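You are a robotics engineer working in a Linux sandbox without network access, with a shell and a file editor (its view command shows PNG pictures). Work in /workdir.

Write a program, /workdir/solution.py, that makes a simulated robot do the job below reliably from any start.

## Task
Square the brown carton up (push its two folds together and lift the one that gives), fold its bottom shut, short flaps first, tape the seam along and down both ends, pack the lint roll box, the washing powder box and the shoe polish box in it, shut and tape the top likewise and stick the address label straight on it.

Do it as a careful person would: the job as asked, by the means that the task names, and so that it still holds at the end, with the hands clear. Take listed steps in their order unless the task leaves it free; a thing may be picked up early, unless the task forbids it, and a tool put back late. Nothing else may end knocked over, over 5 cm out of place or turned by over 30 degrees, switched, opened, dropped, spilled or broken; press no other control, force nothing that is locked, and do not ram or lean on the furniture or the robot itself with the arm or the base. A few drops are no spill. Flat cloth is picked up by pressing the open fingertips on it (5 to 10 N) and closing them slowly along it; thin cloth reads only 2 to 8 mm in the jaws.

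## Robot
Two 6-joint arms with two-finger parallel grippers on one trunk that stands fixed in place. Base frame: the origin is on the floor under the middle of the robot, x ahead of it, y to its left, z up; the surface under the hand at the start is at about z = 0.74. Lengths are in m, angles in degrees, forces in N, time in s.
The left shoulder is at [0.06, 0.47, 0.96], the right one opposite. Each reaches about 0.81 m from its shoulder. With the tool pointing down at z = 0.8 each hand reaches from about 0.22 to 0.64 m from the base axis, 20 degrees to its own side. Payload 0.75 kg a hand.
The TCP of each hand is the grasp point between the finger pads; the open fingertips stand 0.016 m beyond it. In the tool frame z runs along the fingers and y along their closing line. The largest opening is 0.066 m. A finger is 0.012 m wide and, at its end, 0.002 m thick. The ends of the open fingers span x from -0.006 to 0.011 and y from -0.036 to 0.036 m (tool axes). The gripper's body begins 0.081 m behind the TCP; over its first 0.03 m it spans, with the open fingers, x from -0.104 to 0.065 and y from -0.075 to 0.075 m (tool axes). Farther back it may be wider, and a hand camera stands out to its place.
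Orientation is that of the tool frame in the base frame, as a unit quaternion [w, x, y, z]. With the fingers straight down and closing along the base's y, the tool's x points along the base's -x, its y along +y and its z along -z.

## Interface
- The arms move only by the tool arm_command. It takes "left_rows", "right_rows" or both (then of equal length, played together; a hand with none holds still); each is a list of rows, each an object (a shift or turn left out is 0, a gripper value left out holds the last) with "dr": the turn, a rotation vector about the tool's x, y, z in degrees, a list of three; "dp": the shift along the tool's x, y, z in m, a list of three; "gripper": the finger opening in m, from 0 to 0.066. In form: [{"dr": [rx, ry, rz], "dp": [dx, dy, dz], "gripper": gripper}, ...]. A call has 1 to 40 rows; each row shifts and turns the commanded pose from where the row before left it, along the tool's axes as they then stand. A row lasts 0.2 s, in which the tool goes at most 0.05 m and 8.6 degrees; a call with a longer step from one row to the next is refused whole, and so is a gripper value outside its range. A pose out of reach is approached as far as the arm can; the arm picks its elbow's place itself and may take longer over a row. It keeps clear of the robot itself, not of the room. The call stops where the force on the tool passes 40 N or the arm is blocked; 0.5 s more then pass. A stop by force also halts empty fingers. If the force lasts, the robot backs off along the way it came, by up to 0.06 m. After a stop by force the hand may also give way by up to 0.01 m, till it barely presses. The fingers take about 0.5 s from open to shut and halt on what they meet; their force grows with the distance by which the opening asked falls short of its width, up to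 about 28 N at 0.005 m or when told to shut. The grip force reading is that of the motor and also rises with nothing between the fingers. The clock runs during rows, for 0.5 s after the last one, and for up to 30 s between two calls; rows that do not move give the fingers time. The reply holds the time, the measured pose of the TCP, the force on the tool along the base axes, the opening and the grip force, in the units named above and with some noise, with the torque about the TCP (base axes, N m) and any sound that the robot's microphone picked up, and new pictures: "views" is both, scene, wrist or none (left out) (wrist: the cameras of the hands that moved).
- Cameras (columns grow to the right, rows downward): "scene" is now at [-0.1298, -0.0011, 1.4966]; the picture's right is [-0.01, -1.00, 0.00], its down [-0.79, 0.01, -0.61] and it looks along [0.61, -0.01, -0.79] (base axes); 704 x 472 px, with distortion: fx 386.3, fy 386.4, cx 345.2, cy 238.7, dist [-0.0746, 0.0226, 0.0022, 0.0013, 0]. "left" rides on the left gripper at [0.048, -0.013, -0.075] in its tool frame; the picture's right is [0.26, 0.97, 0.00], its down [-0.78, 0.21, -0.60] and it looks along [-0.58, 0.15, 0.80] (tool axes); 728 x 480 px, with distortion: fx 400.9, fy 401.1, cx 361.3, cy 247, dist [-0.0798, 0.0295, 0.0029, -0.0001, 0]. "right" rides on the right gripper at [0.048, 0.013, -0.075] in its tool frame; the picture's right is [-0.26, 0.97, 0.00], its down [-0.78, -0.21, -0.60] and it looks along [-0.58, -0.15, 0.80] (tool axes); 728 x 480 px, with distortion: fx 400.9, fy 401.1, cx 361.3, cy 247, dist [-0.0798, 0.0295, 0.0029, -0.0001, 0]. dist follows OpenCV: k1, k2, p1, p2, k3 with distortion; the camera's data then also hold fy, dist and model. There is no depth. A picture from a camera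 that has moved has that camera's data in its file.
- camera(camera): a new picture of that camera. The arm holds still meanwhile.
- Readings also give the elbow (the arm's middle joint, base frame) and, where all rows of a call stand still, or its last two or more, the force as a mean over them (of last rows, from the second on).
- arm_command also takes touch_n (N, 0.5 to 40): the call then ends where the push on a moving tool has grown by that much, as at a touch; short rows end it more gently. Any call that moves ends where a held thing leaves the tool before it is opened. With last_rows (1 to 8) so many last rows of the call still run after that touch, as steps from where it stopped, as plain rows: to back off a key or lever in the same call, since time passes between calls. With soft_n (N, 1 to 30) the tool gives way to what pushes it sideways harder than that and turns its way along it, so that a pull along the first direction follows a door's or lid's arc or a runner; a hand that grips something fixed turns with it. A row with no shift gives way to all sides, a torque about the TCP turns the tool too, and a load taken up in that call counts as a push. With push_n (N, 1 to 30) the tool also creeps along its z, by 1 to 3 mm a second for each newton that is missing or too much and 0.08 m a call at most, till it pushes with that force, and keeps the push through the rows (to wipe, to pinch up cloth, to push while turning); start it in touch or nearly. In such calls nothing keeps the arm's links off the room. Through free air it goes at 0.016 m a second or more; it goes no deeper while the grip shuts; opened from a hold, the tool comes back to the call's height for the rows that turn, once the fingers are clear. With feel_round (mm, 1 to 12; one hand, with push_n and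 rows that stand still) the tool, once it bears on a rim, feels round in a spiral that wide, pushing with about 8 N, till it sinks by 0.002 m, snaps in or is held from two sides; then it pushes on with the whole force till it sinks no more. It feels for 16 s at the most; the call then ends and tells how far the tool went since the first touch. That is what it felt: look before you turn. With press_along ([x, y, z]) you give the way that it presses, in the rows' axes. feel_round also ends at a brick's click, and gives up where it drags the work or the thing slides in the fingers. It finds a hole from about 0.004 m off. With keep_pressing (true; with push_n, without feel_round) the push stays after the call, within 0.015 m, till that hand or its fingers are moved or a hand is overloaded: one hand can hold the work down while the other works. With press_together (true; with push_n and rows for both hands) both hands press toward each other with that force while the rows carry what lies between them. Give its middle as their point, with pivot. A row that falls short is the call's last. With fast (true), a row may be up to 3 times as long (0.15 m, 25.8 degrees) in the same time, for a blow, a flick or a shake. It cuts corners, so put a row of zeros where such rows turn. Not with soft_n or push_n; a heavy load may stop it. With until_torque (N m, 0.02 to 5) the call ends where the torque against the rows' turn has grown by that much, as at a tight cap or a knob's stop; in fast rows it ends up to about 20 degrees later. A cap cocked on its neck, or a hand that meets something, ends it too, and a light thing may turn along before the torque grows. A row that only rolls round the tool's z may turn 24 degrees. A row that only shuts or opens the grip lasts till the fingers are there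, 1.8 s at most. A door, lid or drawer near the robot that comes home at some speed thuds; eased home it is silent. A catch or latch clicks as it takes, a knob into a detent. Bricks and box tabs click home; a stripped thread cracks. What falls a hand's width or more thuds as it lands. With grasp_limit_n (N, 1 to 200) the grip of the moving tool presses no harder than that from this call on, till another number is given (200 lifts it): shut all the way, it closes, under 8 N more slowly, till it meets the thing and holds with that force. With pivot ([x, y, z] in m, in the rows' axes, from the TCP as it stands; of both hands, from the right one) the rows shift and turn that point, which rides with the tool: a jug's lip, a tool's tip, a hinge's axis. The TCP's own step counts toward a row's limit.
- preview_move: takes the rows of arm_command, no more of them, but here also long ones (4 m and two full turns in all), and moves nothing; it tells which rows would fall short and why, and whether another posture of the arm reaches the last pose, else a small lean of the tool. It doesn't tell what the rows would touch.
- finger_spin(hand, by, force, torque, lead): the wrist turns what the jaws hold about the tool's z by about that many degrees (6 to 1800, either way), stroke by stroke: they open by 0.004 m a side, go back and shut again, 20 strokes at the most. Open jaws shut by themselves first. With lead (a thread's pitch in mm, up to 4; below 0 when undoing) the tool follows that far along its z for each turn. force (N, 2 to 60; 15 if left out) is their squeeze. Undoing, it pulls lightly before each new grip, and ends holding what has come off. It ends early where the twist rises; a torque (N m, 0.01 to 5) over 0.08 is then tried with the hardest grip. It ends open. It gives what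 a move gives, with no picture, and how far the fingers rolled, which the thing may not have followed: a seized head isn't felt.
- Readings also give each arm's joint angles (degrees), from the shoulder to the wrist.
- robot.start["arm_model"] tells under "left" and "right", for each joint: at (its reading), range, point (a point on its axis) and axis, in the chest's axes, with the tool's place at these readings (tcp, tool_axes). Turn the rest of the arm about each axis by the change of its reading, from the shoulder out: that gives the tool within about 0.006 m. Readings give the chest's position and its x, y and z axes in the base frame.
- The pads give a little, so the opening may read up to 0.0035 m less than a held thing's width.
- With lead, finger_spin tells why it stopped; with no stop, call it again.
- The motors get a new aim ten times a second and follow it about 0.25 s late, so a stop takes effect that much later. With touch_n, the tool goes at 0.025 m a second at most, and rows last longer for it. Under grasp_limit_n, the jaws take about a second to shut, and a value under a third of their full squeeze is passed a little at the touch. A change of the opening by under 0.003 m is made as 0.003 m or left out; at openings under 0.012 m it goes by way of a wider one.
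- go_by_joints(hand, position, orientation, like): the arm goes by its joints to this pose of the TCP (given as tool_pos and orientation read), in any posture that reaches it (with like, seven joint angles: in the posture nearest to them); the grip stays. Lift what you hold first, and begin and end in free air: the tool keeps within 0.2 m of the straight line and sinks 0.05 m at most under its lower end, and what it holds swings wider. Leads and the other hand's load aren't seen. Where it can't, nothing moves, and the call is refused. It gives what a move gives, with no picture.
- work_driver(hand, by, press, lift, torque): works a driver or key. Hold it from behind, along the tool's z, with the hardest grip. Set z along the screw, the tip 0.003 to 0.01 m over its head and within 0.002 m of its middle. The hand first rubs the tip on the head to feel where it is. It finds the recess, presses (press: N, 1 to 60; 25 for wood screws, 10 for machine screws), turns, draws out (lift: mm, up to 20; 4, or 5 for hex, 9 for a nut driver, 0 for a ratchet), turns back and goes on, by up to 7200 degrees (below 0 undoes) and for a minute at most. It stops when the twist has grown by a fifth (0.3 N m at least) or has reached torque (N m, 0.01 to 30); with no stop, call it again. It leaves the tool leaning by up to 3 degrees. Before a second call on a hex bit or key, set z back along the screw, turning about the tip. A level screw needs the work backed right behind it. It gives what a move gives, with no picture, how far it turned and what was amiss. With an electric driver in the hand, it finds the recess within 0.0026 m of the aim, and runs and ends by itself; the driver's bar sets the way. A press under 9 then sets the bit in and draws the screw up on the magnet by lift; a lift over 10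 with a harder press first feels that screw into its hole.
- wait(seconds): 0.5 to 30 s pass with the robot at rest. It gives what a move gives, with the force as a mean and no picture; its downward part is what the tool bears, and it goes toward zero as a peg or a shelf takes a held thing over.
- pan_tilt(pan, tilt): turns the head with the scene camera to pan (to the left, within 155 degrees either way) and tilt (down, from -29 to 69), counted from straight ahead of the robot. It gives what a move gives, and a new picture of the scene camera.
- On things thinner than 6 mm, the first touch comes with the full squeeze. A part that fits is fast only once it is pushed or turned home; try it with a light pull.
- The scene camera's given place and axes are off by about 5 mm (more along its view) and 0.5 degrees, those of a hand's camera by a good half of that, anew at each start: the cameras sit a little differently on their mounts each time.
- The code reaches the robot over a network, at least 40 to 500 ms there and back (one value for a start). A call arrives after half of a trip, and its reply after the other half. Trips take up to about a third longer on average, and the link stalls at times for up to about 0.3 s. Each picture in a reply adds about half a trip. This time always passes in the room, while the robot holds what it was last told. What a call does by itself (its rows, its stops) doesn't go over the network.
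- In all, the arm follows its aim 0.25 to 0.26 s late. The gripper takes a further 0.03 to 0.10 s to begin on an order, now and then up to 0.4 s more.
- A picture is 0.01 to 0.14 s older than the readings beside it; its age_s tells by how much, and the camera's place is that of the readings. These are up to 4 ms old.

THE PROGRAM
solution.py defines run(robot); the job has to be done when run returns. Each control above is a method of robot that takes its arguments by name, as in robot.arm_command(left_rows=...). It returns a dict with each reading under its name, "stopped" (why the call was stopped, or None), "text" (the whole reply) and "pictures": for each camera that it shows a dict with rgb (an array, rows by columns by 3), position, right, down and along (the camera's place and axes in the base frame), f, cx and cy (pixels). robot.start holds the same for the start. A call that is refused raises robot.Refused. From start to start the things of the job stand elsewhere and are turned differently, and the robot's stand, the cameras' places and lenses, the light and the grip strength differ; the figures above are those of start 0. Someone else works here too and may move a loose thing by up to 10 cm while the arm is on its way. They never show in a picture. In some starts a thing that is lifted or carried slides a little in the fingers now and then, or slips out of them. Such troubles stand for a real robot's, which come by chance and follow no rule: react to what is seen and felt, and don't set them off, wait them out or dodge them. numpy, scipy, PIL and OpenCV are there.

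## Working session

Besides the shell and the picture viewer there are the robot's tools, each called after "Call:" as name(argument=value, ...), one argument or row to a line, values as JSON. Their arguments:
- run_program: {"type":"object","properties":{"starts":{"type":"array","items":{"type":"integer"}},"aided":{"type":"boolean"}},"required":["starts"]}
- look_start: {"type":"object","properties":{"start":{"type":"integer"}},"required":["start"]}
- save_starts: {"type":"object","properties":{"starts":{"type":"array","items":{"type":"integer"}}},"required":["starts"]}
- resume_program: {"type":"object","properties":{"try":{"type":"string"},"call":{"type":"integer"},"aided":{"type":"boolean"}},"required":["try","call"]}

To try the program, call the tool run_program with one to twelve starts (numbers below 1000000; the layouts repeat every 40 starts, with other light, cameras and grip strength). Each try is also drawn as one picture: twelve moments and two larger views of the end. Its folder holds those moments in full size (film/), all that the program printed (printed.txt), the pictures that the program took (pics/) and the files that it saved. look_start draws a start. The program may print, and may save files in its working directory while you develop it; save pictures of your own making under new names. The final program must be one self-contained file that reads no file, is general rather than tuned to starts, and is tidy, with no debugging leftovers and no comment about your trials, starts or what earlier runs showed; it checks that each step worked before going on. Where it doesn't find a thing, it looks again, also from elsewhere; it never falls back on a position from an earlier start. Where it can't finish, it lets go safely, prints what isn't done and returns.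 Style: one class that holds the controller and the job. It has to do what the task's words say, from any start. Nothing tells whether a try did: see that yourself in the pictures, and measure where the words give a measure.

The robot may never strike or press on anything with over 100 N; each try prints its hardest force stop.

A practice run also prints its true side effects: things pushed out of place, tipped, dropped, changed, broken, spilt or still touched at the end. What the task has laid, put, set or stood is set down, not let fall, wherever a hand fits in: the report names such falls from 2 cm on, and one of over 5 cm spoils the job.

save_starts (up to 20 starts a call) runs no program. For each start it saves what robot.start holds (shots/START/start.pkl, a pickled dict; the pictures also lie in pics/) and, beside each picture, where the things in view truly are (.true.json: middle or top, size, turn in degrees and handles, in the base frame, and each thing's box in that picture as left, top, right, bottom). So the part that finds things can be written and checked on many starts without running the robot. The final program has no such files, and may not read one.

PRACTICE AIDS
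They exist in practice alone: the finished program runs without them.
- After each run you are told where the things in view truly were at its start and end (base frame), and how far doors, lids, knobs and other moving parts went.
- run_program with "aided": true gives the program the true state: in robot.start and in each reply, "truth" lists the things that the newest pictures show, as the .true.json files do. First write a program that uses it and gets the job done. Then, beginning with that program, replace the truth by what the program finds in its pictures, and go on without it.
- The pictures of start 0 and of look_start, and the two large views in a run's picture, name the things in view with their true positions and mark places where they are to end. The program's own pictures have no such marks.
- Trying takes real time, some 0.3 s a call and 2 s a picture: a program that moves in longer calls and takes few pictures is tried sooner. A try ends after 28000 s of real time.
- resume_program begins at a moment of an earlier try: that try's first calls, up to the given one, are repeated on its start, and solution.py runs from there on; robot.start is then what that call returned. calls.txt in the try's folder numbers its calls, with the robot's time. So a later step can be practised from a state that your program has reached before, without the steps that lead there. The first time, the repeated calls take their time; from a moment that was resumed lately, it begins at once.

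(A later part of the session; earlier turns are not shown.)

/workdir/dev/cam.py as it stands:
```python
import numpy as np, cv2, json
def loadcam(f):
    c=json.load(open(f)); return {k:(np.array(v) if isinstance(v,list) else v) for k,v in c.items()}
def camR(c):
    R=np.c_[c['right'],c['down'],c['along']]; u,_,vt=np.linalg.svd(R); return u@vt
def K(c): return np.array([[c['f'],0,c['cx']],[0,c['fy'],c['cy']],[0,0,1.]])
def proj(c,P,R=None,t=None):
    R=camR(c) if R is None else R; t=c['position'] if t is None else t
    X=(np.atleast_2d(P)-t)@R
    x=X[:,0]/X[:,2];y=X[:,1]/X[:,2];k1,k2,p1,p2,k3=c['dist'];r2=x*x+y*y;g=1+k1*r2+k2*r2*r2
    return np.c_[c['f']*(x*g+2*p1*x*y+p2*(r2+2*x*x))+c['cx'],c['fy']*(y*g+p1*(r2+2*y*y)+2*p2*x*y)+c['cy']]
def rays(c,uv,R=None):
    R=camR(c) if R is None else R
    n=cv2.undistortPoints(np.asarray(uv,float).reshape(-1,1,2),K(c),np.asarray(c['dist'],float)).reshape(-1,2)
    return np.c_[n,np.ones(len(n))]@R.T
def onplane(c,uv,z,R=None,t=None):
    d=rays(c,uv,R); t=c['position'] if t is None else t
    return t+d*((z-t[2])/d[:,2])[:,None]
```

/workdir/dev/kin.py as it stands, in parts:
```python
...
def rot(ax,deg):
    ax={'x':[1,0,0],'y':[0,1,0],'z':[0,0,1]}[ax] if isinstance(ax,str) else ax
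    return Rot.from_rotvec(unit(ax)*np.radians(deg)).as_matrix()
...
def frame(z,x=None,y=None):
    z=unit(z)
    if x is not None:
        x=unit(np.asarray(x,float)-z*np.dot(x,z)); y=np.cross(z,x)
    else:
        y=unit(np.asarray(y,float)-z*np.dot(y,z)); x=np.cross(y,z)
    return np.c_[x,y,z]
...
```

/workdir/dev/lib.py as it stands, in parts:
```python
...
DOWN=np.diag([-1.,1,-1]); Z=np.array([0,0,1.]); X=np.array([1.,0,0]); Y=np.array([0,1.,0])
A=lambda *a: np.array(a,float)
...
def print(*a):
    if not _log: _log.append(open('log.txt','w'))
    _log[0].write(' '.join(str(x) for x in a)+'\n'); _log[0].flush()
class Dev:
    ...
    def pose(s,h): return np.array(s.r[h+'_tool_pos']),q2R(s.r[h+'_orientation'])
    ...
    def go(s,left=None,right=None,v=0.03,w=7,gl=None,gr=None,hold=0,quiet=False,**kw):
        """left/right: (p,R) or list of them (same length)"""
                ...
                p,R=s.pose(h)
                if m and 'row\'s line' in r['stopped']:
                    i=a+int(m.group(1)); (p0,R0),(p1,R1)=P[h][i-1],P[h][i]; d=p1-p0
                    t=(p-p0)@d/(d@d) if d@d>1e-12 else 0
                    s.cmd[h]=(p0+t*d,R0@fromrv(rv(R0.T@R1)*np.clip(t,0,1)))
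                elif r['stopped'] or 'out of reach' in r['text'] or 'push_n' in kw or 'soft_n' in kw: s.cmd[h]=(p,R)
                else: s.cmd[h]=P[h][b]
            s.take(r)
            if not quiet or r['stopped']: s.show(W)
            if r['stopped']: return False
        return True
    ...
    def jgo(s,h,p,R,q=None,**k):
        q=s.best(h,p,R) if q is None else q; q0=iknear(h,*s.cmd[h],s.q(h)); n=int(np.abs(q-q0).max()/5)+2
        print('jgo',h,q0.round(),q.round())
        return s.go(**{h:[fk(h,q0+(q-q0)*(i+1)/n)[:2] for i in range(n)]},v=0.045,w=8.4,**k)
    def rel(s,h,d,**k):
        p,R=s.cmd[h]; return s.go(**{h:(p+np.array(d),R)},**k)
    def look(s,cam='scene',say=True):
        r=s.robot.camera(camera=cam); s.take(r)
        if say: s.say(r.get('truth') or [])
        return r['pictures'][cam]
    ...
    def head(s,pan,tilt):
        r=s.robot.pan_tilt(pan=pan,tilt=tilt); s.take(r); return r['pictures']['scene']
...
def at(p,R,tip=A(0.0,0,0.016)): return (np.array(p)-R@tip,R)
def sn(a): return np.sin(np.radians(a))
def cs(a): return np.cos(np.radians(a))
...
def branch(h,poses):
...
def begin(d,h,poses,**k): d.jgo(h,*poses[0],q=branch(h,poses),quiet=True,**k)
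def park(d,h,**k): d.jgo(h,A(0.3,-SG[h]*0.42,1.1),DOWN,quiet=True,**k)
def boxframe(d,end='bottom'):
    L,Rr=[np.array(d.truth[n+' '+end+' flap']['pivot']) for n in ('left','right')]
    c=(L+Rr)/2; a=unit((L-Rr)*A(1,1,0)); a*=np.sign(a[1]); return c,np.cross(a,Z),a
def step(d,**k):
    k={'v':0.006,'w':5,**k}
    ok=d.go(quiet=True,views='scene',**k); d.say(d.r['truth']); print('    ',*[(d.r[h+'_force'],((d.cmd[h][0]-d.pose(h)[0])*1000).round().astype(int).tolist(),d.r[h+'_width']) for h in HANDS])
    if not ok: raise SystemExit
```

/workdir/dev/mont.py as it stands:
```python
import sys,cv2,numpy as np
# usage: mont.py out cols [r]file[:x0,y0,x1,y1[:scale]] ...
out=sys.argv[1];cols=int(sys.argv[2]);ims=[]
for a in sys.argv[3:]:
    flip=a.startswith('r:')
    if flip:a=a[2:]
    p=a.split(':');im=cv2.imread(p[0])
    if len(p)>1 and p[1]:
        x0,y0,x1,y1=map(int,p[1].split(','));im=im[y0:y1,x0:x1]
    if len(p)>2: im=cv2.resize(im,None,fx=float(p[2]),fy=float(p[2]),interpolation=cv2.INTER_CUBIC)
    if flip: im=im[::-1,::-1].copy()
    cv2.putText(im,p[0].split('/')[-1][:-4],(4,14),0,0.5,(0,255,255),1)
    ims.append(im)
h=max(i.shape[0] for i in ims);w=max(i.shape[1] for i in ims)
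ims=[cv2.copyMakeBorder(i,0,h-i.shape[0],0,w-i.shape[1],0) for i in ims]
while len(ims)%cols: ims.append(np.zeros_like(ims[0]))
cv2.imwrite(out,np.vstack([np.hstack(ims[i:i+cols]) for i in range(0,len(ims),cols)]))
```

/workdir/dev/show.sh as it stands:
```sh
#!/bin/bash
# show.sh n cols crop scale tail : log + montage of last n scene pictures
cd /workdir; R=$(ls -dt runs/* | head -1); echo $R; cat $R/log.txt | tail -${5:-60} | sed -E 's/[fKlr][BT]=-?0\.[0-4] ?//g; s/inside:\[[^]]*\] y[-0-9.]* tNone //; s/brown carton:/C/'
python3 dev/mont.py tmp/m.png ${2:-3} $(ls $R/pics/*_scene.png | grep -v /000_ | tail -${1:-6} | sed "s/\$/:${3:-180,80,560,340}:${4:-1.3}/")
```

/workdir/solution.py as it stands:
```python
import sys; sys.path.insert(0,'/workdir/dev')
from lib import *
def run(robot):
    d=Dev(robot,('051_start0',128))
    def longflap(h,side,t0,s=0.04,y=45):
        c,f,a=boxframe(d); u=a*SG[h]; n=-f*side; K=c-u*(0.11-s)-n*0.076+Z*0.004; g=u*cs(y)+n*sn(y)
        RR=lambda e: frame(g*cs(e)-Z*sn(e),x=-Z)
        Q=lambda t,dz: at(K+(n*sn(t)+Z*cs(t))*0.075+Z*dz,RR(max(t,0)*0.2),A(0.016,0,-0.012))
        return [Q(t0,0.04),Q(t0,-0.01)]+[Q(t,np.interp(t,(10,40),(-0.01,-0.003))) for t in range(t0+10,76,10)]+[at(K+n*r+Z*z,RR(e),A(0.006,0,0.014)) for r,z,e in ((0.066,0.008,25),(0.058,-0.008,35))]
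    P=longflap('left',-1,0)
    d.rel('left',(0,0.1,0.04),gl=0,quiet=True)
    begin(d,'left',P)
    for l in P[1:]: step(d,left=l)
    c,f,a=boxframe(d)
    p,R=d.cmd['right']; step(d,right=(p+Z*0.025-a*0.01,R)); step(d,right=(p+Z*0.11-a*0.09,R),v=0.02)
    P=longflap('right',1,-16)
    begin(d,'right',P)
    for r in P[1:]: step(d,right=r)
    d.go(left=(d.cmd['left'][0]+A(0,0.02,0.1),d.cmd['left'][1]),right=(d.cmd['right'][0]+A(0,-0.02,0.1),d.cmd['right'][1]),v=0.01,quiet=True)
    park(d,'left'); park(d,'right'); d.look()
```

View /workdir/tmp/m.png

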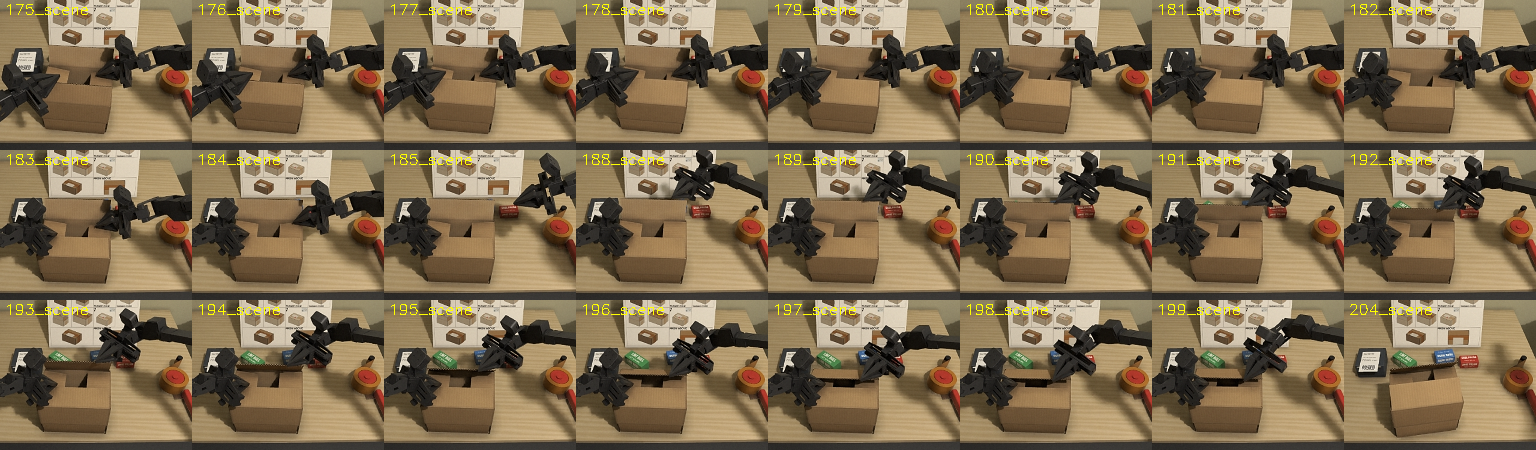

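View /workdir/start0/pics/000_scene.png

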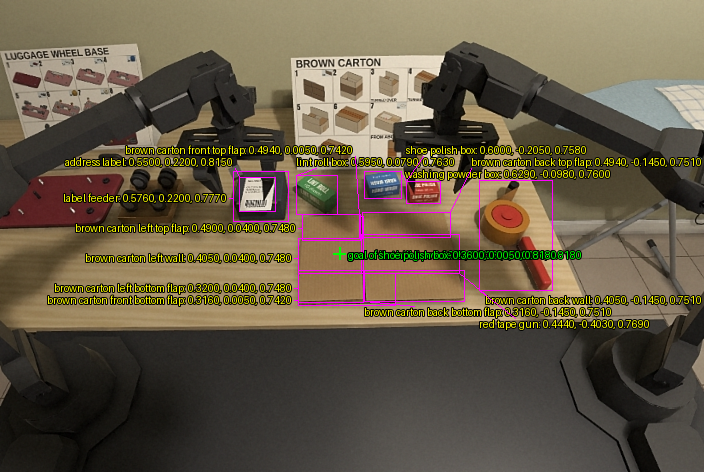

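```bash
cd /workdir; ls runs/029_start0; cat runs/029_start0/solution.py 2>/dev/null; cat runs/029_start0/log.txt | cut -c1-220 | head -60
```

```text
calls.txt
film
film.png
log.txt
pics
printed.txt
rec.pkl
solution.py
state.pkl
import sys; sys.path.insert(0,'/workdir/dev')
from lib import *
def run(robot):
    d=Dev(robot)
    d.go(left=(A(0.35,0.45,1.05),DOWN),quiet=True)
    d.head(-25,40)
    def G(m=''):
        d.look(say=False); g=d.truth['red tape gun']; p,R=d.pose('right'); v=np.array(g['centre'])-g['handles'][0]
        print('   gun',m,g['tilt'],'v_tool',R.T@v,'handle_tool',R.T@(g['handles'][0]-p),g['foot_top_z'],d.r['right_width'])
    g=d.truth['red tape gun']; M=rot('z',g['yaw']); C=np.array(g['centre'])
    R=M@rot('y',-10)@DOWN; p=C+M@A(-0.105,-0.02,-0.004)
    d.jgo('right',p-R[:,2]*0.07,R,gr=0.05,quiet=True)
    d.go(right=(p,R),v=0.015)
    d.go(gr=0.0,hold=3,quiet=True); G()
    L=0.25; N=p+M@A(L,0,0)
    for a in (20,40,60,80):
        d.go(right=(N+M@A(-L*cs(a),0,L*sn(a)+0.01),R),v=0.02,quiet=True); G(a)
    p=A(0.42,-0.35,1.08)
    d.go(right=(p,R),v=0.02); G('air')
    for t in (-20,-30,0,10,20,30,45,0):
        d.go(right=(p,M@rot('y',t)@DOWN),hold=5,quiet=True); G(t)
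jgo right [52. 13. 74. -0. 94. 51.] [  8.  -3. 143.  -1.  29.   4.]
#4 r [ 0.3382 -0.4278  0.7659] lag [ 2.9 -4.3 -0.9] [-0.8 -0.2  0.1] F [-4.0, -0.1, 2.6] w 0.0499 q [  8  13 143   1  14   3]
   gun  0 v_tool [-0.0925  0.0175  0.0165] handle_tool [-0.0132 -0.0031 -0.0014] [0.74, 0.798] 0.0222
   gun 20 20 v_tool [-0.0827  0.014   0.0451] handle_tool [-0.0166 -0.0015  0.0036] [0.737, 0.902] 0.0219
   gun 40 40 v_tool [-0.0637  0.0174  0.0679] handle_tool [-0.0176 -0.0004  0.0105] [0.735, 0.981] 0.0219
   gun 60 64 v_tool [-0.0281  0.0195  0.0889] handle_tool [-0.0164  0.0003  0.0187] [0.734, 1.041] 0.0219
   gun 80 75 v_tool [-0.0094  0.021   0.0929] handle_tool [-0.0139 -0.0006  0.0217] [0.746, 1.065] 0.0218
#15 r [ 0.4225 -0.3479  1.0705] lag [-2.5 -2.1  9.5] [-0.2 -1.3 -0.1] F [6.6, 3.2, -3.1] w 0.0218 q [20 -1 90 -2 83 15]
   gun air 76 v_tool [-0.008   0.0207  0.0924] handle_tool [-0.0124 -0.0006  0.0216] [0.802, 1.119] 0.0218
   gun -20 76 v_tool [0.0047 0.021  0.092 ] handle_tool [-0.0102 -0.0018  0.0258] [0.801, 1.118] 0.0218
   gun -30 75 v_tool [0.0199 0.0198 0.0902] handle_tool [-0.0081 -0.0023  0.0288] [0.802, 1.118] 0.0218
   gun 0 103 v_tool [0.0193 0.0216 0.0902] handle_tool [-0.008  -0.0001  0.0249] [0.803, 1.121] 0.0218
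   gun 10 112 v_tool [0.0201 0.0209 0.0899] handle_tool [-0.0083  0.0003  0.0245] [0.811, 1.123] 0.0218
   gun 20 117 v_tool [0.0115 0.0207 0.0916] handle_tool [-0.0098 -0.0012  0.0218] [0.819, 1.124] 0.0218
   gun 30 117 v_tool [0.0004 0.0215 0.0928] handle_tool [-0.0115 -0.0024  0.0194] [0.821, 1.125] 0.0218
   gun 45 118 v_tool [0.0002 0.0205 0.0919] handle_tool [-0.011  -0.002   0.0202] [0.821, 1.124] 0.0218
   gun 0 91 v_tool [-0.0003  0.0214  0.093 ] handle_tool [-0.012  -0.0001  0.022 ] [0.8, 1.114] 0.0218
```

```bash
cd /workdir; cat >> dev/lib.py <<'E'
def takegun(d):
    g=d.truth['red tape gun']; M=rot('z',g['yaw']); C=np.array(g['centre'])
    R=M@rot('y',-10)@DOWN; p=C+M@A(-0.105,-0.02,-0.004)
    d.jgo('right',p-R[:,2]*0.12,R,gr=0.05,quiet=True)
    d.go(right=(p,R),v=0.015,quiet=True)
    d.go(gr=0.0,hold=3,quiet=True,grasp_limit_n=200)
    L=0.25; N=p+M@A(L,0,0)
    d.go(right=[(N+M@A(-L*cs(a),0,L*sn(a)+0.01),R) for a in (20,40,60,80)],v=0.02,quiet=True)
    p=A(0.42,-0.35,1.1)
    d.go(right=[(p,R),(p,M@rot('y',-18)@DOWN),(p,M@rot('y',-10)@DOWN)],v=0.02,hold=2,quiet=True)
def guntool(d):
    g=d.truth['red tape gun']; p,R=d.pose('right'); v=np.array(g['centre'])-g['handles'][0]
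    print('   gun tilt',g['tilt'],'v_tool',R.T@v,'handle_tool',R.T@(g['handles'][0]-p),g['foot_top_z'],d.r['right_width'])
E
cat > solution.py <<'E'
import sys; sys.path.insert(0,'/workdir/dev')
from lib import *
def run(robot):
    d=Dev(robot,('053_start0',154))
    c,f,a=boxframe(d); u=a; n=-f; K=c-u*0.06-n*0.076+Z*0.004; g=u*cs(45)+n*sn(45)
    RR=lambda e: frame(g*cs(e)-Z*sn(e),x=-Z)
    p,R=d.cmd['right']
    step(d,right=(p+Z*0.035-n*0.01,R))
    T=lambda t,r,e: at(K+(n*sn(t)+Z*cs(t))*r+(Z*sn(t)-n*cs(t))*0.004,RR(e),A(0.006,0,0.014))
    step(d,right=(T(10,0.058,35)[0]+Z*0.04,RR(35)))
    for t in (15,30,45,60,75,90,100): step(d,right=T(t,0.058,35))
    d.go(left=(d.cmd['left'][0]+A(-0.03,0.02,0.07),d.cmd['left'][1]),right=(d.cmd['right'][0]+A(0.03,-0.02,0.07),d.cmd['right'][1]),v=0.01,quiet=True)
    d.look()
    d.rel('right',(0,-0.1,0.08),quiet=True); d.rel('left',(0,0.08,0.06),quiet=True)
    park(d,'right'); d.look()
    c,f,a=boxframe(d)
    R=frame(-a*cs(45)-Z*sn(45),x=-Z); P=[at(c+a*0.06+Z*z,R,A(0.006,0,0.014)) for z in (0.1,0.05,0.03,0.01,-0.008)]
    begin(d,'left',P,gl=0.066)
    for l,g in zip(P[1:],(0.066,0.06,0.05,0.05)): step(d,left=l,gl=g)
    d.look(); takegun(d); d.head(-15,40); d.look(); guntool(d)
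E
```

```text
(no output)
```

Call:
resume_program(
  try="053_start0",
  call=154,
  aided=true,
)

```text
start 0: the program ran to its end; ended at 310 s after 28 calls; force stops 0; side effects: post gun is still touched; picture: runs/054_start0/film.png
truly, at the start (base frame, m): brown carton middle [0.405, 0.005, 0.742], turned -90.0 degrees; lint roll box middle [0.595, 0.079, 0.763], turned 138.0 degrees; brown carton inside top [0.36, 0.005, 0.818], turned -90.0 degrees; washing powder box middle [0.629, -0.098, 0.76], turned 10.0 degrees; shoe polish box middle [0.6, -0.205, 0.758], turned -177.0 degrees; address label middle [0.55, 0.22, 0.815], turned -90.0 degrees; brown carton back bottom flap middle [0.316, -0.145, 0.751], turned to 0.0 degrees (shut 90.0, open 0.0); brown carton back wall middle [0.405, -0.145, 0.751], turned to 178.0 degrees (shut 90.0, open 0.0); brown carton left bottom flap middle [0.32, 0.04, 0.748], turned to 0.0 degrees (shut 90.0, open 0.0); brown carton front bottom flap middle [0.316, 0.005, 0.742], turned to 0.0 degrees (shut 90.0, open 0.0); brown carton back top flap middle [0.494, -0.145, 0.751], turned to 0.0 degrees (shut 90.0, open 0.0); brown carton left wall middle [0.405, 0.04, 0.748], turned to 2.0 degrees (shut 90.0, open 0.0); brown carton left top flap middle [0.49, 0.04, 0.748], turned to 0.0 degrees (shut 90.0, open 0.0); brown carton front top flap middle [0.494, 0.005, 0.742], turned to 0.0 degrees (shut 90.0, open 0.0); label feeder middle [0.576, 0.22, 0.777], turned -90.0 degrees; red tape gun middle [0.444, -0.403, 0.769], turned 5.0 degrees
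truly, at the end (base frame, m): brown carton middle [0.231, 0.028, 0.866], turned -91.0 degrees; lint roll box middle [0.595, 0.079, 0.763], turned 138.0 degrees; brown carton inside top [0.308, 0.026, 0.911], turned -91.0 degrees; washing powder box middle [0.629, -0.098, 0.76], turned 10.0 degrees; shoe polish box middle [0.6, -0.205, 0.758], turned -177.0 degrees; address label middle [0.55, 0.22, 0.815], turned -90.0 degrees; brown carton left bottom flap middle [0.308, 0.097, 0.907], turned to 99.0 degrees (shut 90.0, open 0.0); red tape gun middle [0.449, -0.327, 0.984], turned 16.0 degrees; brown carton front bottom flap middle [0.262, 0.027, 0.94], turned to 53.4 degrees (shut 90.0, open 0.0); brown carton left wall middle [0.311, 0.134, 0.866], turned to 87.4 degrees (shut 90.0, open 0.0); brown carton back bottom flap middle [0.363, 0.018, 0.949], turned to 34.6 degrees (shut 90.0, open 0.0); brown carton back wall middle [0.385, 0.017, 0.866], turned to 92.6 degrees (shut 90.0, open 0.0); brown carton right bottom flap middle [0.308, -0.051, 0.914], turned to 88.4 degrees (shut 90.0, open 0.0); brown carton left top flap middle [0.311, 0.134, 0.782], turned to 0.5 degrees (shut 90.0, open 0.0); brown carton front top flap middle [0.232, 0.028, 0.778], turned to 1.6 degrees (shut 90.0, open 0.0); brown carton right wall middle [0.305, -0.089, 0.866], turned to 87.4 degrees (shut 90.0, open 0.0)
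truly, parts that move: brown carton back bottom flap turns from 90 (shut) to 0 (open) degrees: 0 at the start, -15.9 to 64.4 on the way, 34.6 at the end; brown carton back wall turns from 90 (shut) to 0 (open) degrees: 178 at the start, 92.5 to 178 on the way, 92.6 at the end; brown carton left bottom flap turns from 90 (shut) to 0 (open) degrees: 0 at the start, 0 to 104.8 on the way, 99 at the end; brown carton front bottom flap turns from 90 (shut) to 0 (open) degrees: 0 at the start, -1.5 to 90.6 on the way, 53.4 at the end; brown carton back top flap turns from 90 (shut) to 0 (open) degrees: 0 at the start, -3.3 to 4.8 on the way, -1.4 at the end; brown carton left wall turns from 90 (shut) to 0 (open) degrees: 2 at the start, 2 to 87.5 on the way, 87.4 at the end; brown carton left top flap turns from 90 (shut) to 0 (open) degrees: 0 at the start, 0 to 0.5 on the way, 0.5 at the end; brown carton front top flap turns from 90 (shut) to 0 (open) degrees: 0 at the start, -2.4 to 7.4 on the way, 1.6 at the end
```

```bash
cd /workdir; dev/show.sh 18 6 220,60,540,340 0.8 60
```

```text
runs/054_start0
#155 T KB=45.2 KT=-3.3 Kw=92.5 C[0.253, 0.019, 0.866] y-93.0 t90 fB=90.5 fT=7.3 lB=99.1 lT=0.5 lw=87.5 rB=91.8 rw=87.5
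     ([1.2, 1.0, 11.4], [-6, 3, -13], 0.0) ([1.2, 1.0, -2.4], [0, 0, 13], 0.0)
#156 T KB=31.6 KT=-3.3 Kw=92.5 C[0.253, 0.019, 0.866] y-93.0 t90 fB=90.5 fT=7.3 lB=99.1 lT=0.5 lw=87.5 rB=91.8 rw=87.5
     ([3.1, 1.2, 11.0], [-6, 3, -13], 0.0) ([-7.1, -4.1, -1.3], [2, -2, 1], 0.0)
#157 T KB=31.6 KT=-3.2 Kw=92.5 C[0.253, 0.019, 0.866] y-93.0 t90 fB=90.5 fT=7.3 lB=99.1 lT=0.5 lw=87.5 rB=91.8 rw=87.5
     ([1.8, 1.6, 10.1], [-6, 3, -13], 0.0) ([2.8, 1.1, 1.6], [-1, 0, 0], 0.0)
#158 T KB=31.6 KT=-3.2 Kw=92.5 C[0.253, 0.019, 0.866] y-93.0 t90 fB=90.5 fT=7.3 lB=99.1 lT=0.5 lw=87.5 rB=91.8 rw=87.5
     ([2.6, 0.9, 11.0], [-6, 3, -13], 0.0) ([8.3, 5.5, -0.7], [-1, -1, 12], 0.0)
#159 T KB=37.1 KT=-3.2 Kw=92.5 C[0.253, 0.019, 0.866] y-93.0 t90 fB=90.5 fT=7.3 lB=99.1 lT=0.5 lw=87.5 rB=91.8 rw=87.5
     ([1.6, 1.4, 11.3], [-6, 3, -13], 0.0) ([9.5, 5.8, 0.0], [-5, 1, 10], 0.0)
#160 T KB=48.2 KT=-3.3 Kw=92.5 C[0.253, 0.019, 0.866] y-93.0 t90 fB=90.5 fT=7.4 lB=99.1 lT=0.5 lw=87.5 rB=91.8 rw=87.5
     ([1.5, 1.2, 10.9], [-6, 3, -13], 0.0) ([8.1, 3.3, 1.3], [-7, 2, 6], 0.0)
#161 T KB=61.5 Kw=92.5 C[0.252, 0.019, 0.866] y-93.0 t90 fB=90.5 fT=7.4 lB=99.1 lT=0.5 lw=87.5 rB=91.8 rw=87.5
     ([3.6, 1.7, 10.7], [-6, 3, -13], 0.0) ([6.3, 0.7, 5.4], [-6, 3, 2], 0.0)
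#162 T KB=64.3 Kw=92.5 C[0.252, 0.019, 0.866] y-93.0 t90 fB=90.5 fT=7.4 lB=99.1 lT=0.5 lw=87.5 rB=91.7 rw=87.5
     ([2.1, 2.9, 10.5], [-6, 3, -13], 0.0) ([2.9, -3.4, 12.8], [-9, 2, -10], 0.0)
#163 T KB=64.3 Kw=92.5 C[0.252, 0.019, 0.866] y-93.0 t90 fB=90.5 fT=7.4 lB=99.1 lT=0.5 lw=87.5 rB=91.7 rw=87.5
     ([2.2, 0.3, 10.3], [-6, 3, -13], 0.0) ([2.2, -4.8, 16.7], [-9, 1, -19], 0.0)
#165 T KB=34.6 KT=-1.4 Kw=92.6 C[0.231, 0.028, 0.866] y-91.0 t90 fB=53.4 fT=1.6 lB=99.0 lT=0.5 lw=87.4 rB=88.4 rw=87.4
jgo right [  22.   22.   74.   52.  103. -106.] [ 12. -21. 104.   0.  97.  12.]
#169 T KB=34.6 KT=-1.4 Kw=92.6 C[0.231, 0.028, 0.866] y-91.0 t90 fB=53.4 fT=1.6 lB=99.0 lT=0.5 lw=87.4 rB=88.4 rw=87.4
branch left [ 44.   1. 107.  45.  48. -72.] [ 44.  10. 118.  63.  36. -96.] margin 60 minq4 36.0
jgo left [ 50. -26. 134.   3.  18.  -3.] [ 44.   1. 107.  45.  48. -72.]
#171 T KB=34.6 KT=-1.4 Kw=92.6 C[0.231, 0.028, 0.866] y-91.0 t90 fB=53.4 fT=1.6 lB=99.0 lT=0.5 lw=87.4 rB=88.4 rw=87.4
     ([-0.9, 1.3, 0.2], [0, 0, 0], 0.0659) ([3.5, 0.7, 2.8], [-1, -1, 4], 0.0)
#172 T KB=34.6 KT=-1.4 Kw=92.6 C[0.231, 0.028, 0.866] y-91.0 t90 fB=53.4 fT=1.6 lB=99.0 lT=0.5 lw=87.4 rB=88.4 rw=87.4
     ([-5.5, 1.3, -1.8], [0, 0, 0], 0.06) ([4.7, 0.6, 1.9], [-1, -1, 4], 0.0)
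#173 T KB=34.6 KT=-1.4 Kw=92.6 C[0.231, 0.028, 0.866] y-91.0 t90 fB=53.4 fT=1.6 lB=99.0 lT=0.5 lw=87.4 rB=88.4 rw=87.4
     ([-4.1, 1.3, -2.1], [0, 0, 0], 0.0499) ([4.2, 1.9, 2.8], [-1, -1, 4], 0.0)
#174 T KB=34.6 KT=-1.4 Kw=92.6 C[0.231, 0.028, 0.866] y-91.0 t90 fB=53.4 fT=1.6 lB=99.0 lT=0.5 lw=87.4 rB=88.4 rw=87.4
     ([-0.8, 2.4, 0.2], [0, 0, 0], 0.0499) ([3.7, 1.7, 2.7], [-1, -1, 4], 0.0)
#175 T KB=34.6 KT=-1.4 Kw=92.6 C[0.231, 0.028, 0.866] y-91.0 t90 fB=53.4 fT=1.6 lB=99.0 lT=0.5 lw=87.4 rB=88.4 rw=87.4
jgo right [ 12. -21. 104.  -0.  97.  12.] [  8. -13. 141.  -1.  42.   4.]
#182 T KB=34.6 Kw=92.6 C[0.231, 0.028, 0.866] y-91.0 t90 fB=53.4 fT=1.6 lB=99.0 lT=0.5 lw=87.4 rB=88.4 rw=87.4
   gun tilt 79 v_tool [-0.0032  0.0214  0.0927] handle_tool [-0.0134 -0.001   0.0219] [0.826, 1.143] 0.0218
```

View /workdir/tmp/m.png

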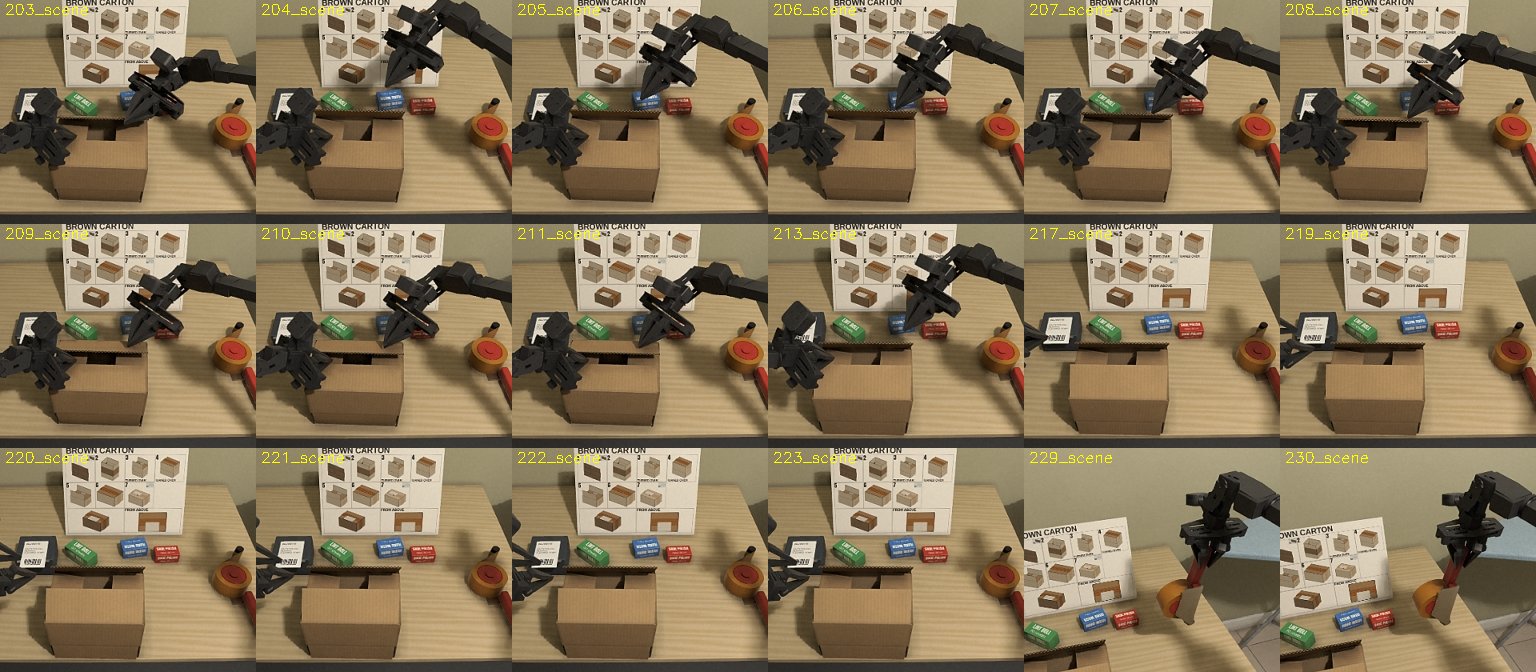

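```bash
cd /workdir; python3 dev/mont.py tmp/m.png 2 runs/054_start0/pics/211_scene.png:260,130,460,320:3.5 runs/054_start0/pics/217_scene.png:260,130,460,320:3.5; ls runs/054_start0/film
```

```text
00_198s.png
01_224s.png
02_249s.png
03_256s.png
04_259s.png
05_262s.png
06_264s.png
07_269s.png
08_285s.png
09_293s.png
10_309s.png
11_310s.png
```

View /workdir/tmp/m.png

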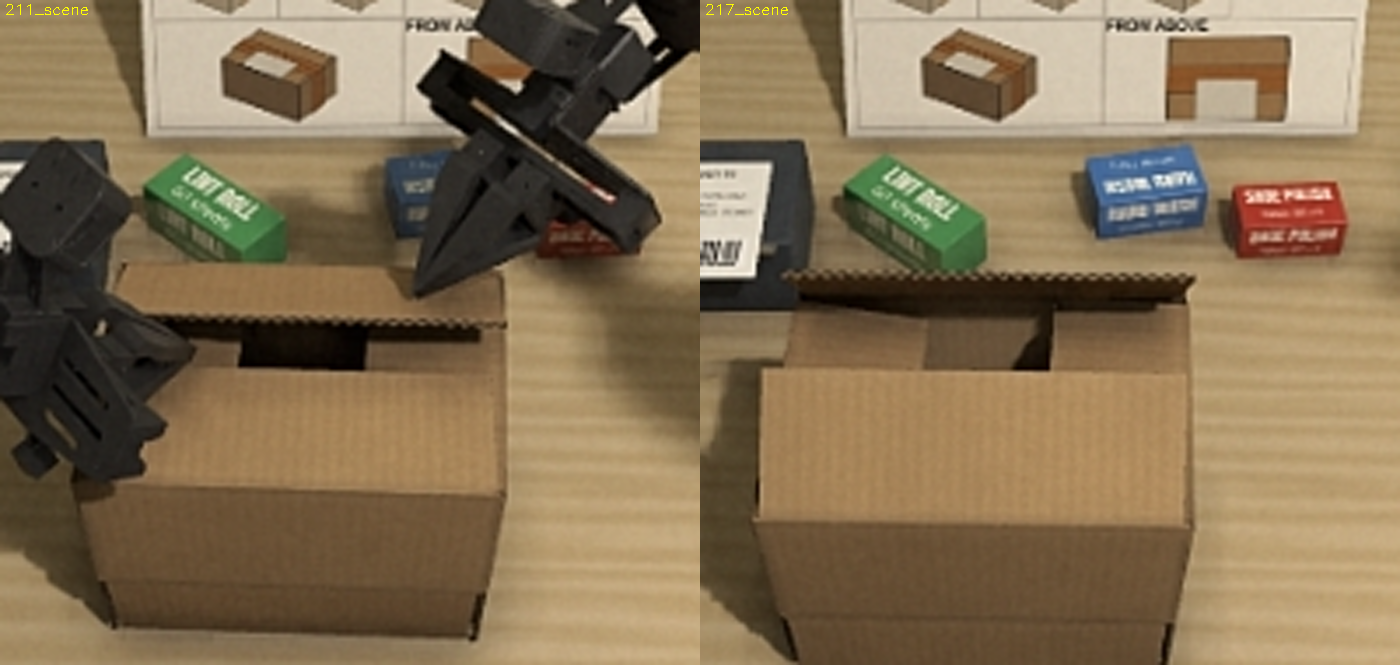

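```bash
cd /workdir; sed -i "s/if not quiet or r\['stopped'\]: s.show(W)/if not quiet or r['stopped'] or 'out of reach' in r['text']: s.show(W)/" dev/lib.py
cat > solution.py <<'E'
import sys; sys.path.insert(0,'/workdir/dev')
from lib import *
def run(robot):
    d=Dev(robot,('053_start0',154))
    c,f,a=boxframe(d); u=a; n=-f; K=c-u*0.06-n*0.076+Z*0.004; g=u*cs(45)+n*sn(45)
    RR=lambda e: frame(g*cs(e)-Z*sn(e),x=-Z)
    p,R=d.cmd['left']
    step(d,left=(p+Z*0.016,R)); step(d,left=(p+Z*0.016-f*0.035,R)); step(d,left=(p-f*0.035,R))
    p,R=d.cmd['right']
    step(d,right=(p+Z*0.035-n*0.01,R))
    T=lambda t,r,e: at(K+(n*sn(t)+Z*cs(t))*r+(Z*sn(t)-n*cs(t))*0.004,RR(e),A(0.006,0,0.014))
    step(d,right=(T(10,0.05,35)[0]+Z*0.04,RR(35)))
    for t in (15,45,75,90,105): step(d,right=T(t,0.05,35))
    p,R=d.cmd['left']
    for t,dl in ((75,Z*0.025-f*0.002),(45,Z*0.045-f*0.015),(25,Z*0.06-f*0.03)): step(d,right=T(t,0.05,35),left=(p+dl,R))
    d.rel('right',(0,-0.1,0.12),quiet=True); d.rel('left',(0.05,0.08,0.08),quiet=True)
    park(d,'right'); d.look()
    c,f,a=boxframe(d)
    R=frame(-a*cs(45)-Z*sn(45),x=-Z); P=[at(c+a*0.06+Z*z,R,A(0.006,0,0.014)) for z in (0.1,0.05,0.03,0.01,-0.008)]
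    begin(d,'left',P,gl=0.066)
    for l,g in zip(P[1:],(0.066,0.06,0.05,0.05)): step(d,left=l,gl=g)
    d.look(); takegun(d); d.head(-15,40); d.look(); guntool(d)
E
```

```text
(no output)
```

Call:
resume_program(
  try="053_start0",
  call=154,
  aided=true,
)

```text
start 0: the program ran to its end; ended at 316 s after 30 calls; force stops 0; side effects: post carton back bottom is still touched; post carton front bottom is still touched; post gun is still touched; picture: runs/055_start0/film.png
truly, at the start (base frame, m): brown carton middle [0.405, 0.005, 0.742], turned -90.0 degrees; lint roll box middle [0.595, 0.079, 0.763], turned 138.0 degrees; brown carton inside top [0.36, 0.005, 0.818], turned -90.0 degrees; washing powder box middle [0.629, -0.098, 0.76], turned 10.0 degrees; shoe polish box middle [0.6, -0.205, 0.758], turned -177.0 degrees; address label middle [0.55, 0.22, 0.815], turned -90.0 degrees; brown carton back bottom flap middle [0.316, -0.145, 0.751], turned to 0.0 degrees (shut 90.0, open 0.0); brown carton back wall middle [0.405, -0.145, 0.751], turned to 178.0 degrees (shut 90.0, open 0.0); brown carton left bottom flap middle [0.32, 0.04, 0.748], turned to 0.0 degrees (shut 90.0, open 0.0); brown carton front bottom flap middle [0.316, 0.005, 0.742], turned to 0.0 degrees (shut 90.0, open 0.0); brown carton back top flap middle [0.494, -0.145, 0.751], turned to 0.0 degrees (shut 90.0, open 0.0); brown carton left wall middle [0.405, 0.04, 0.748], turned to 2.0 degrees (shut 90.0, open 0.0); brown carton left top flap middle [0.49, 0.04, 0.748], turned to 0.0 degrees (shut 90.0, open 0.0); brown carton front top flap middle [0.494, 0.005, 0.742], turned to 0.0 degrees (shut 90.0, open 0.0); label feeder middle [0.576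, 0.22, 0.777], turned -90.0 degrees; red tape gun middle [0.444, -0.403, 0.769], turned 5.0 degrees
truly, at the end (base frame, m): brown carton middle [0.207, 0.017, 0.862], turned -87.0 degrees; lint roll box middle [0.595, 0.079, 0.763], turned 138.0 degrees; brown carton inside top [0.282, 0.021, 0.909], turned -87.0 degrees; washing powder box middle [0.629, -0.098, 0.76], turned 10.0 degrees; shoe polish box middle [0.6, -0.205, 0.758], turned -177.0 degrees; address label middle [0.55, 0.22, 0.815], turned -90.0 degrees; brown carton left bottom flap middle [0.277, 0.093, 0.905], turned to 98.5 degrees (shut 90.0, open 0.0); brown carton back bottom flap middle [0.32, 0.02, 0.919], turned to 85.2 degrees (shut 90.0, open 0.0); brown carton front bottom flap middle [0.243, 0.019, 0.916], turned to 86.1 degrees (shut 90.0, open 0.0); brown carton left wall middle [0.277, 0.131, 0.864], turned to 88.7 degrees (shut 90.0, open 0.0); brown carton back wall middle [0.36, 0.023, 0.867], turned to 91.3 degrees (shut 90.0, open 0.0); brown carton right bottom flap middle [0.287, -0.054, 0.911], turned to 89.5 degrees (shut 90.0, open 0.0); red tape gun middle [0.451, -0.326, 0.984], turned 15.0 degrees; brown carton right wall middle [0.29, -0.092, 0.864], turned to 88.7 degrees (shut 90.0, open 0.0); brown carton front top flap middle [0.209, 0.016, 0.773], turned to -0.4 degrees (shut 90.0, open 0.0); brown carton right top flap middle [0.293, -0.092, 0.78], turned to 0.2 degrees (shut 90.0, open 0.0)
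truly, parts that move: brown carton back bottom flap turns from 90 (shut) to 0 (open) degrees: 0 at the start, 0 to 85.2 on the way, 85.2 at the end; brown carton back wall turns from 90 (shut) to 0 (open) degrees: 178 at the start, 91.3 to 178 on the way, 91.3 at the end; brown carton left bottom flap turns from 90 (shut) to 0 (open) degrees: 0 at the start, 0 to 99.1 on the way, 98.5 at the end; brown carton front bottom flap turns from 90 (shut) to 0 (open) degrees: 0 at the start, 0 to 90.5 on the way, 86.1 at the end; brown carton back top flap turns from 90 (shut) to 0 (open) degrees: 0 at the start, -1 to 0 on the way, -0.9 at the end; brown carton left wall turns from 90 (shut) to 0 (open) degrees: 2 at the start, 2 to 88.7 on the way, 88.7 at the end; brown carton left top flap turns from 90 (shut) to 0 (open) degrees: 0 at the start, 0 to 0.5 on the way, 0.5 at the end; brown carton front top flap turns from 90 (shut) to 0 (open) degrees: 0 at the start, -0.4 to 9.7 on the way, -0.4 at the end
```

```bash
cd /workdir; dev/show.sh 18 6 220,60,540,340 0.8 60 | cut -c1-260
```

```text
runs/055_start0
#155 T KB=63.8 Kw=92.6 C[0.248, 0.021, 0.866] y-92.0 t90 fB=90.4 fT=9.7 lB=99.0 lT=0.5 lw=87.4 rB=90.9 rw=87.4
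     ([3.0, -3.2, 0.8], [-1, 0, 3], 0.0) ([4.1, 3.5, 5.6], [1, -2, -2], 0.0)
#156 T KB=63.1 Kw=92.6 C[0.23, 0.012, 0.866] y-84.0 t90 fB=90.4 fT=4.2 lB=99.0 lT=0.5 lw=87.4 rB=90.8 rw=87.4
     ([6.9, -4.4, 1.2], [-8, -1, 2], 0.0) ([1.5, 4.2, 5.5], [6, -5, -3], 0.0)
#157 T KB=63.6 Kw=92.2 C[0.231, 0.01, 0.866] y-84.0 t90 fB=90.4 fT=3.0 lB=99.0 lT=0.5 lw=87.8 rB=90.0 rw=87.8
     ([1.1, 5.8, 14.0], [-8, 1, -14], 0.0) ([2.8, 2.9, 3.9], [4, -4, -3], 0.0)
#158 T KB=44.8 Kw=92.2 C[0.231, 0.009, 0.866] y-84.0 t90 fB=90.4 fT=2.9 lB=99.0 lT=0.5 lw=87.8 rB=90.0 rw=87.8
     ([1.2, 4.2, 13.6], [-8, 1, -14], 0.0) ([0.6, 1.2, -1.6], [3, -2, 13], 0.0)
#159 T KB=34.8 Kw=92.1 C[0.231, 0.009, 0.866] y-84.0 t90 fB=90.4 fT=2.9 lB=99.0 lT=0.5 lw=87.9 rB=90.0 rw=87.9
     ([1.4, 3.2, 13.3], [-8, 1, -14], 0.0) ([-8.6, -5.3, -1.1], [2, -1, 1], 0.0)
#160 T KB=34.8 Kw=92.1 C[0.231, 0.009, 0.866] y-84.0 t90 fB=90.4 fT=2.9 lB=99.0 lT=0.5 lw=87.9 rB=90.0 rw=87.9
     ([2.4, 3.3, 14.1], [-8, 1, -14], 0.0) ([0.4, 0.4, 2.5], [-1, -1, -3], 0.0)
#161 T KB=34.8 Kw=92.1 C[0.231, 0.009, 0.866] y-84.0 t90 fB=90.4 fT=2.9 lB=99.0 lT=0.5 lw=87.9 rB=90.0 rw=87.9
     ([3.6, 3.6, 13.6], [-8, 1, -14], 0.0) ([8.2, 5.4, -0.7], [-1, 0, 13], 0.0)
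#162 T KB=48.9 Kw=92.0 C[0.23, 0.009, 0.866] y-84.0 t90 fB=90.4 fT=3.2 lB=99.0 lT=0.5 lw=88.0 rB=90.0 rw=88.0
     ([1.4, 4.5, 13.0], [-7, 1, -14], 0.0) ([7.7, 1.4, 3.9], [-8, 3, 2], 0.0)
#163 T KB=56.1 Kw=91.9 C[0.227, 0.008, 0.866] y-84.0 t90 fB=90.4 fT=5.2 lB=99.0 lT=0.5 lw=88.1 rB=90.1 rw=88.1
     ([0.5, 4.3, 13.2], [-5, 3, -14], 0.0) ([6.8, 1.5, 4.3], [-9, 2, -3], 0.0)
#164 T KB=57.5 Kw=91.8 C[0.226, 0.008, 0.866] y-84.0 t90 fB=90.4 fT=6.2 lB=99.0 lT=0.5 lw=88.2 rB=90.1 rw=88.2
     ([-1.2, 5.9, 12.9], [-4, 3, -14], 0.0) ([6.1, 0.9, 9.4], [-10, 0, -13], 0.0)
#165 T KB=34.8 KT=-1.0 Kw=91.7 C[0.212, 0.017, 0.862] y-89.0 t88 fB=86.1 lB=98.5 lw=88.3 rB=89.3 rw=88.3
     ([1.1, -1.6, 0.2], [3, -2, 9], 0.0) ([-0.8, -1.3, -1.6], [1, 0, 11], 0.0)
#166 T KB=34.8 KT=-1.0 Kw=91.8 C[0.207, 0.017, 0.861] y-89.0 t86 fB=73.3 lB=98.5 lw=88.2 rB=88.1 rw=88.2
     ([1.4, -0.4, -1.3], [2, -2, 12], 0.0) ([-6.7, -3.4, -0.7], [2, -1, 1], 0.0)
#167 T KB=34.5 KT=-1.0 Kw=91.8 C[0.203, 0.016, 0.86] y-89.0 t84 fB=60.7 lB=98.5 lw=88.2 rB=87.7 rw=88.2
     ([1.8, 0.0, -1.3], [3, -2, 12], 0.0) ([-7.0, -4.2, -0.7], [3, -2, 1], 0.0)
#169 l [0.3042 0.1627 1.0444] lag [0. 0. 0.] [0. 0. 0.] F [-0.2, -1.7, -3.7] w 0.0 q [  52  -21  130  176  -17 -174]
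     ['left hand out of reach, approached as far as the arm can: row 21 (row 21: joint 4, 6 at its end (1 is at the shoulder); short by 0.007 m and 1.0 degrees)']
jgo right [  24.   25.   64.   54.  106. -100.] [ 12. -21. 104.   0.  97.  12.]
#171 T KB=34.4 Kw=91.8 C[0.207, 0.017, 0.862] y-86.0 t88 fB=53.4 lB=98.5 lw=88.2 rB=87.6 rw=88.2
branch left [ 49.  -4. 113.  41.  40. -62.] [ 49.   6. 124.  67.  27. -93.] margin 54 minq4 27.0
jgo left [  52.  -21.  130.  175.  -17. -174.] [ 49.  -4. 113.  41.  40. -62.]
#173 T KB=38.1 Kw=91.7 C[0.207, 0.017, 0.862] y-86.0 t88 fB=53.3 lB=98.5 lw=88.3 rB=87.7 rw=88.3
     ([0.9, 0.9, 3.7], [-3, 1, -15], 0.0659) ([3.5, 2.1, 2.2], [-1, -1, 3], 0.0)
#174 T KB=49.2 Kw=91.5 C[0.207, 0.016, 0.862] y-86.0 t88 fB=55.4 lB=98.5 lw=88.5 rB=88.0 rw=88.5
     ([0.7, 0.2, 6.2], [-6, 2, -18], 0.0603) ([4.2, 0.8, 2.3], [-1, -1, 3], 0.0)
#175 T KB=69.1 Kw=91.3 C[0.207, 0.017, 0.862] y-87.0 t88 fB=73.8 lB=98.5 lw=88.7 rB=88.8 rw=88.7
     ([0.1, 0.6, 7.0], [-9, 2, -18], 0.0493) ([4.3, 1.2, 1.5], [-1, -1, 3], 0.0)
#176 T KB=83.0 KT=-0.9 Kw=91.3 C[0.207, 0.017, 0.862] y-87.0 t88 fB=84.7 lB=98.5 lw=88.7 rB=89.4 rw=88.7
     ([1.3, -0.4, 10.5], [-9, 5, -24], 0.049) ([4.6, 0.7, 2.9], [-1, -1, 3], 0.0)
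#177 T KB=83.3 KT=-0.9 Kw=91.3 C[0.207, 0.017, 0.862] y-87.0 t88 fB=84.9 lB=98.5 lw=88.7 rB=89.4 rw=88.7
jgo right [ 12. -21. 104.  -0.  97.  12.] [  8. -13. 141.  -1.  42.   4.]
#184 T KB=85.2 Kw=91.3 C[0.207, 0.017, 0.862] y-87.0 t88 fB=86.1 lB=98.5 lw=88.7 rB=89.5 rw=88.7
   gun tilt 78 v_tool [-0.0052  0.0212  0.0921] handle_tool [-0.0133 -0.0008  0.0214] [0.825, 1.142] 0.0218
```

View /workdir/tmp/m.png

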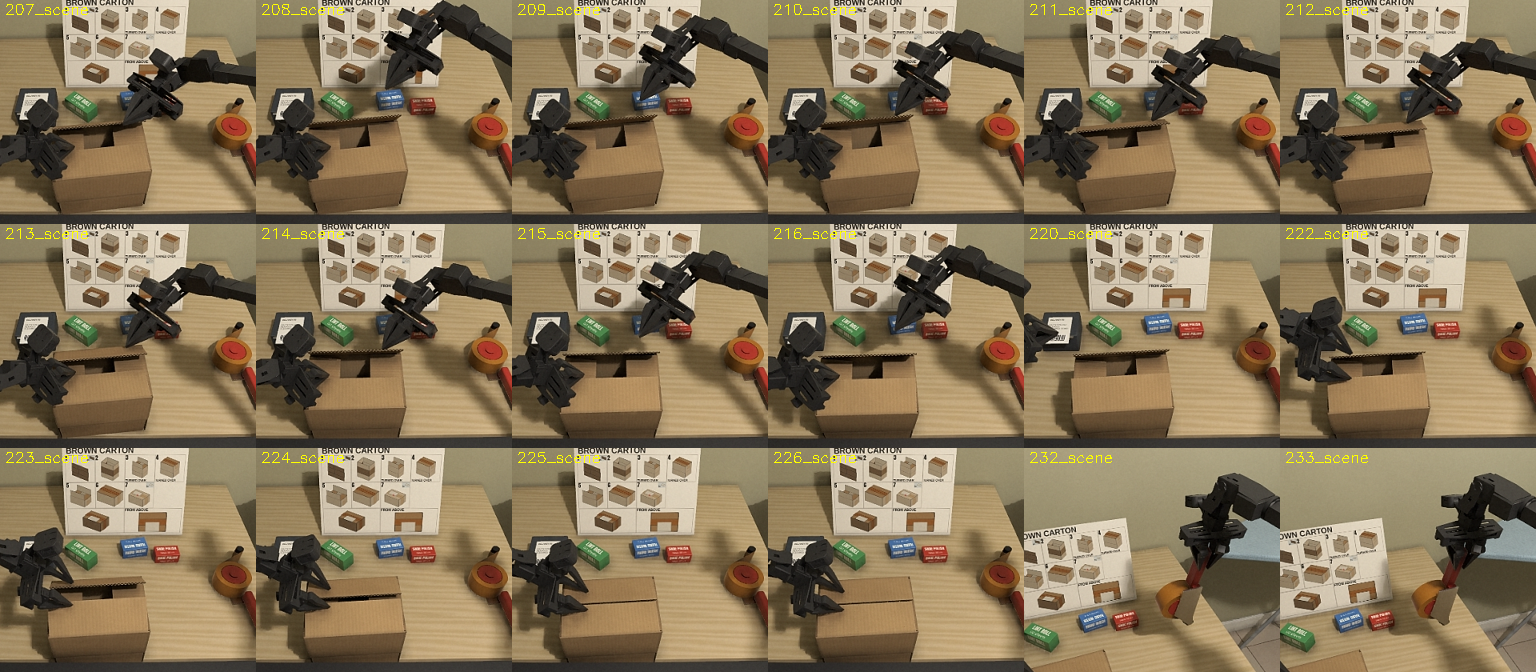

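```bash
cd /workdir; cat > solution.py <<'E'
import sys; sys.path.insert(0,'/workdir/dev')
from lib import *
def run(robot):
    d=Dev(robot,('055_start0',184)); d.v['say']=('red tape gun',)
    c=A(0.283,0.02,0.917); a=rot('z',3)@Y; RO=A(-0.024,-0.024,0.258)
    G=lambda s,z,b: at(c+a*s+Z*z,frame(-Z*cs(b)+a*sn(b),y=-a*cs(b)-Z*sn(b)),RO)
    P=[G(-0.2,0.0,35),G(-0.15,-0.05,35),G(-0.11,-0.05,35),G(-0.11,0.01,35),G(0,0,25)]
    q=branch('right',P); d.jgo('right',*P[0],q=q,quiet=True)
    d.head(-10,55)
    step(d,right=P[1],v=0.015)
    for s,z,b in ((-0.125,-0.05,35),(-0.112,-0.05,35),(-0.10,-0.05,35),(-0.105,-0.03,35),(-0.105,-0.01,35),(-0.1,0.005,35),(-0.08,0.002,30),(-0.05,0,25),(-0.02,0,25),(0.01,0,25)): step(d,right=G(s,z,b))
    print(d.r['text']); print([t['name'] for t in d.r['truth']])
E
```

```text
(no output)
```

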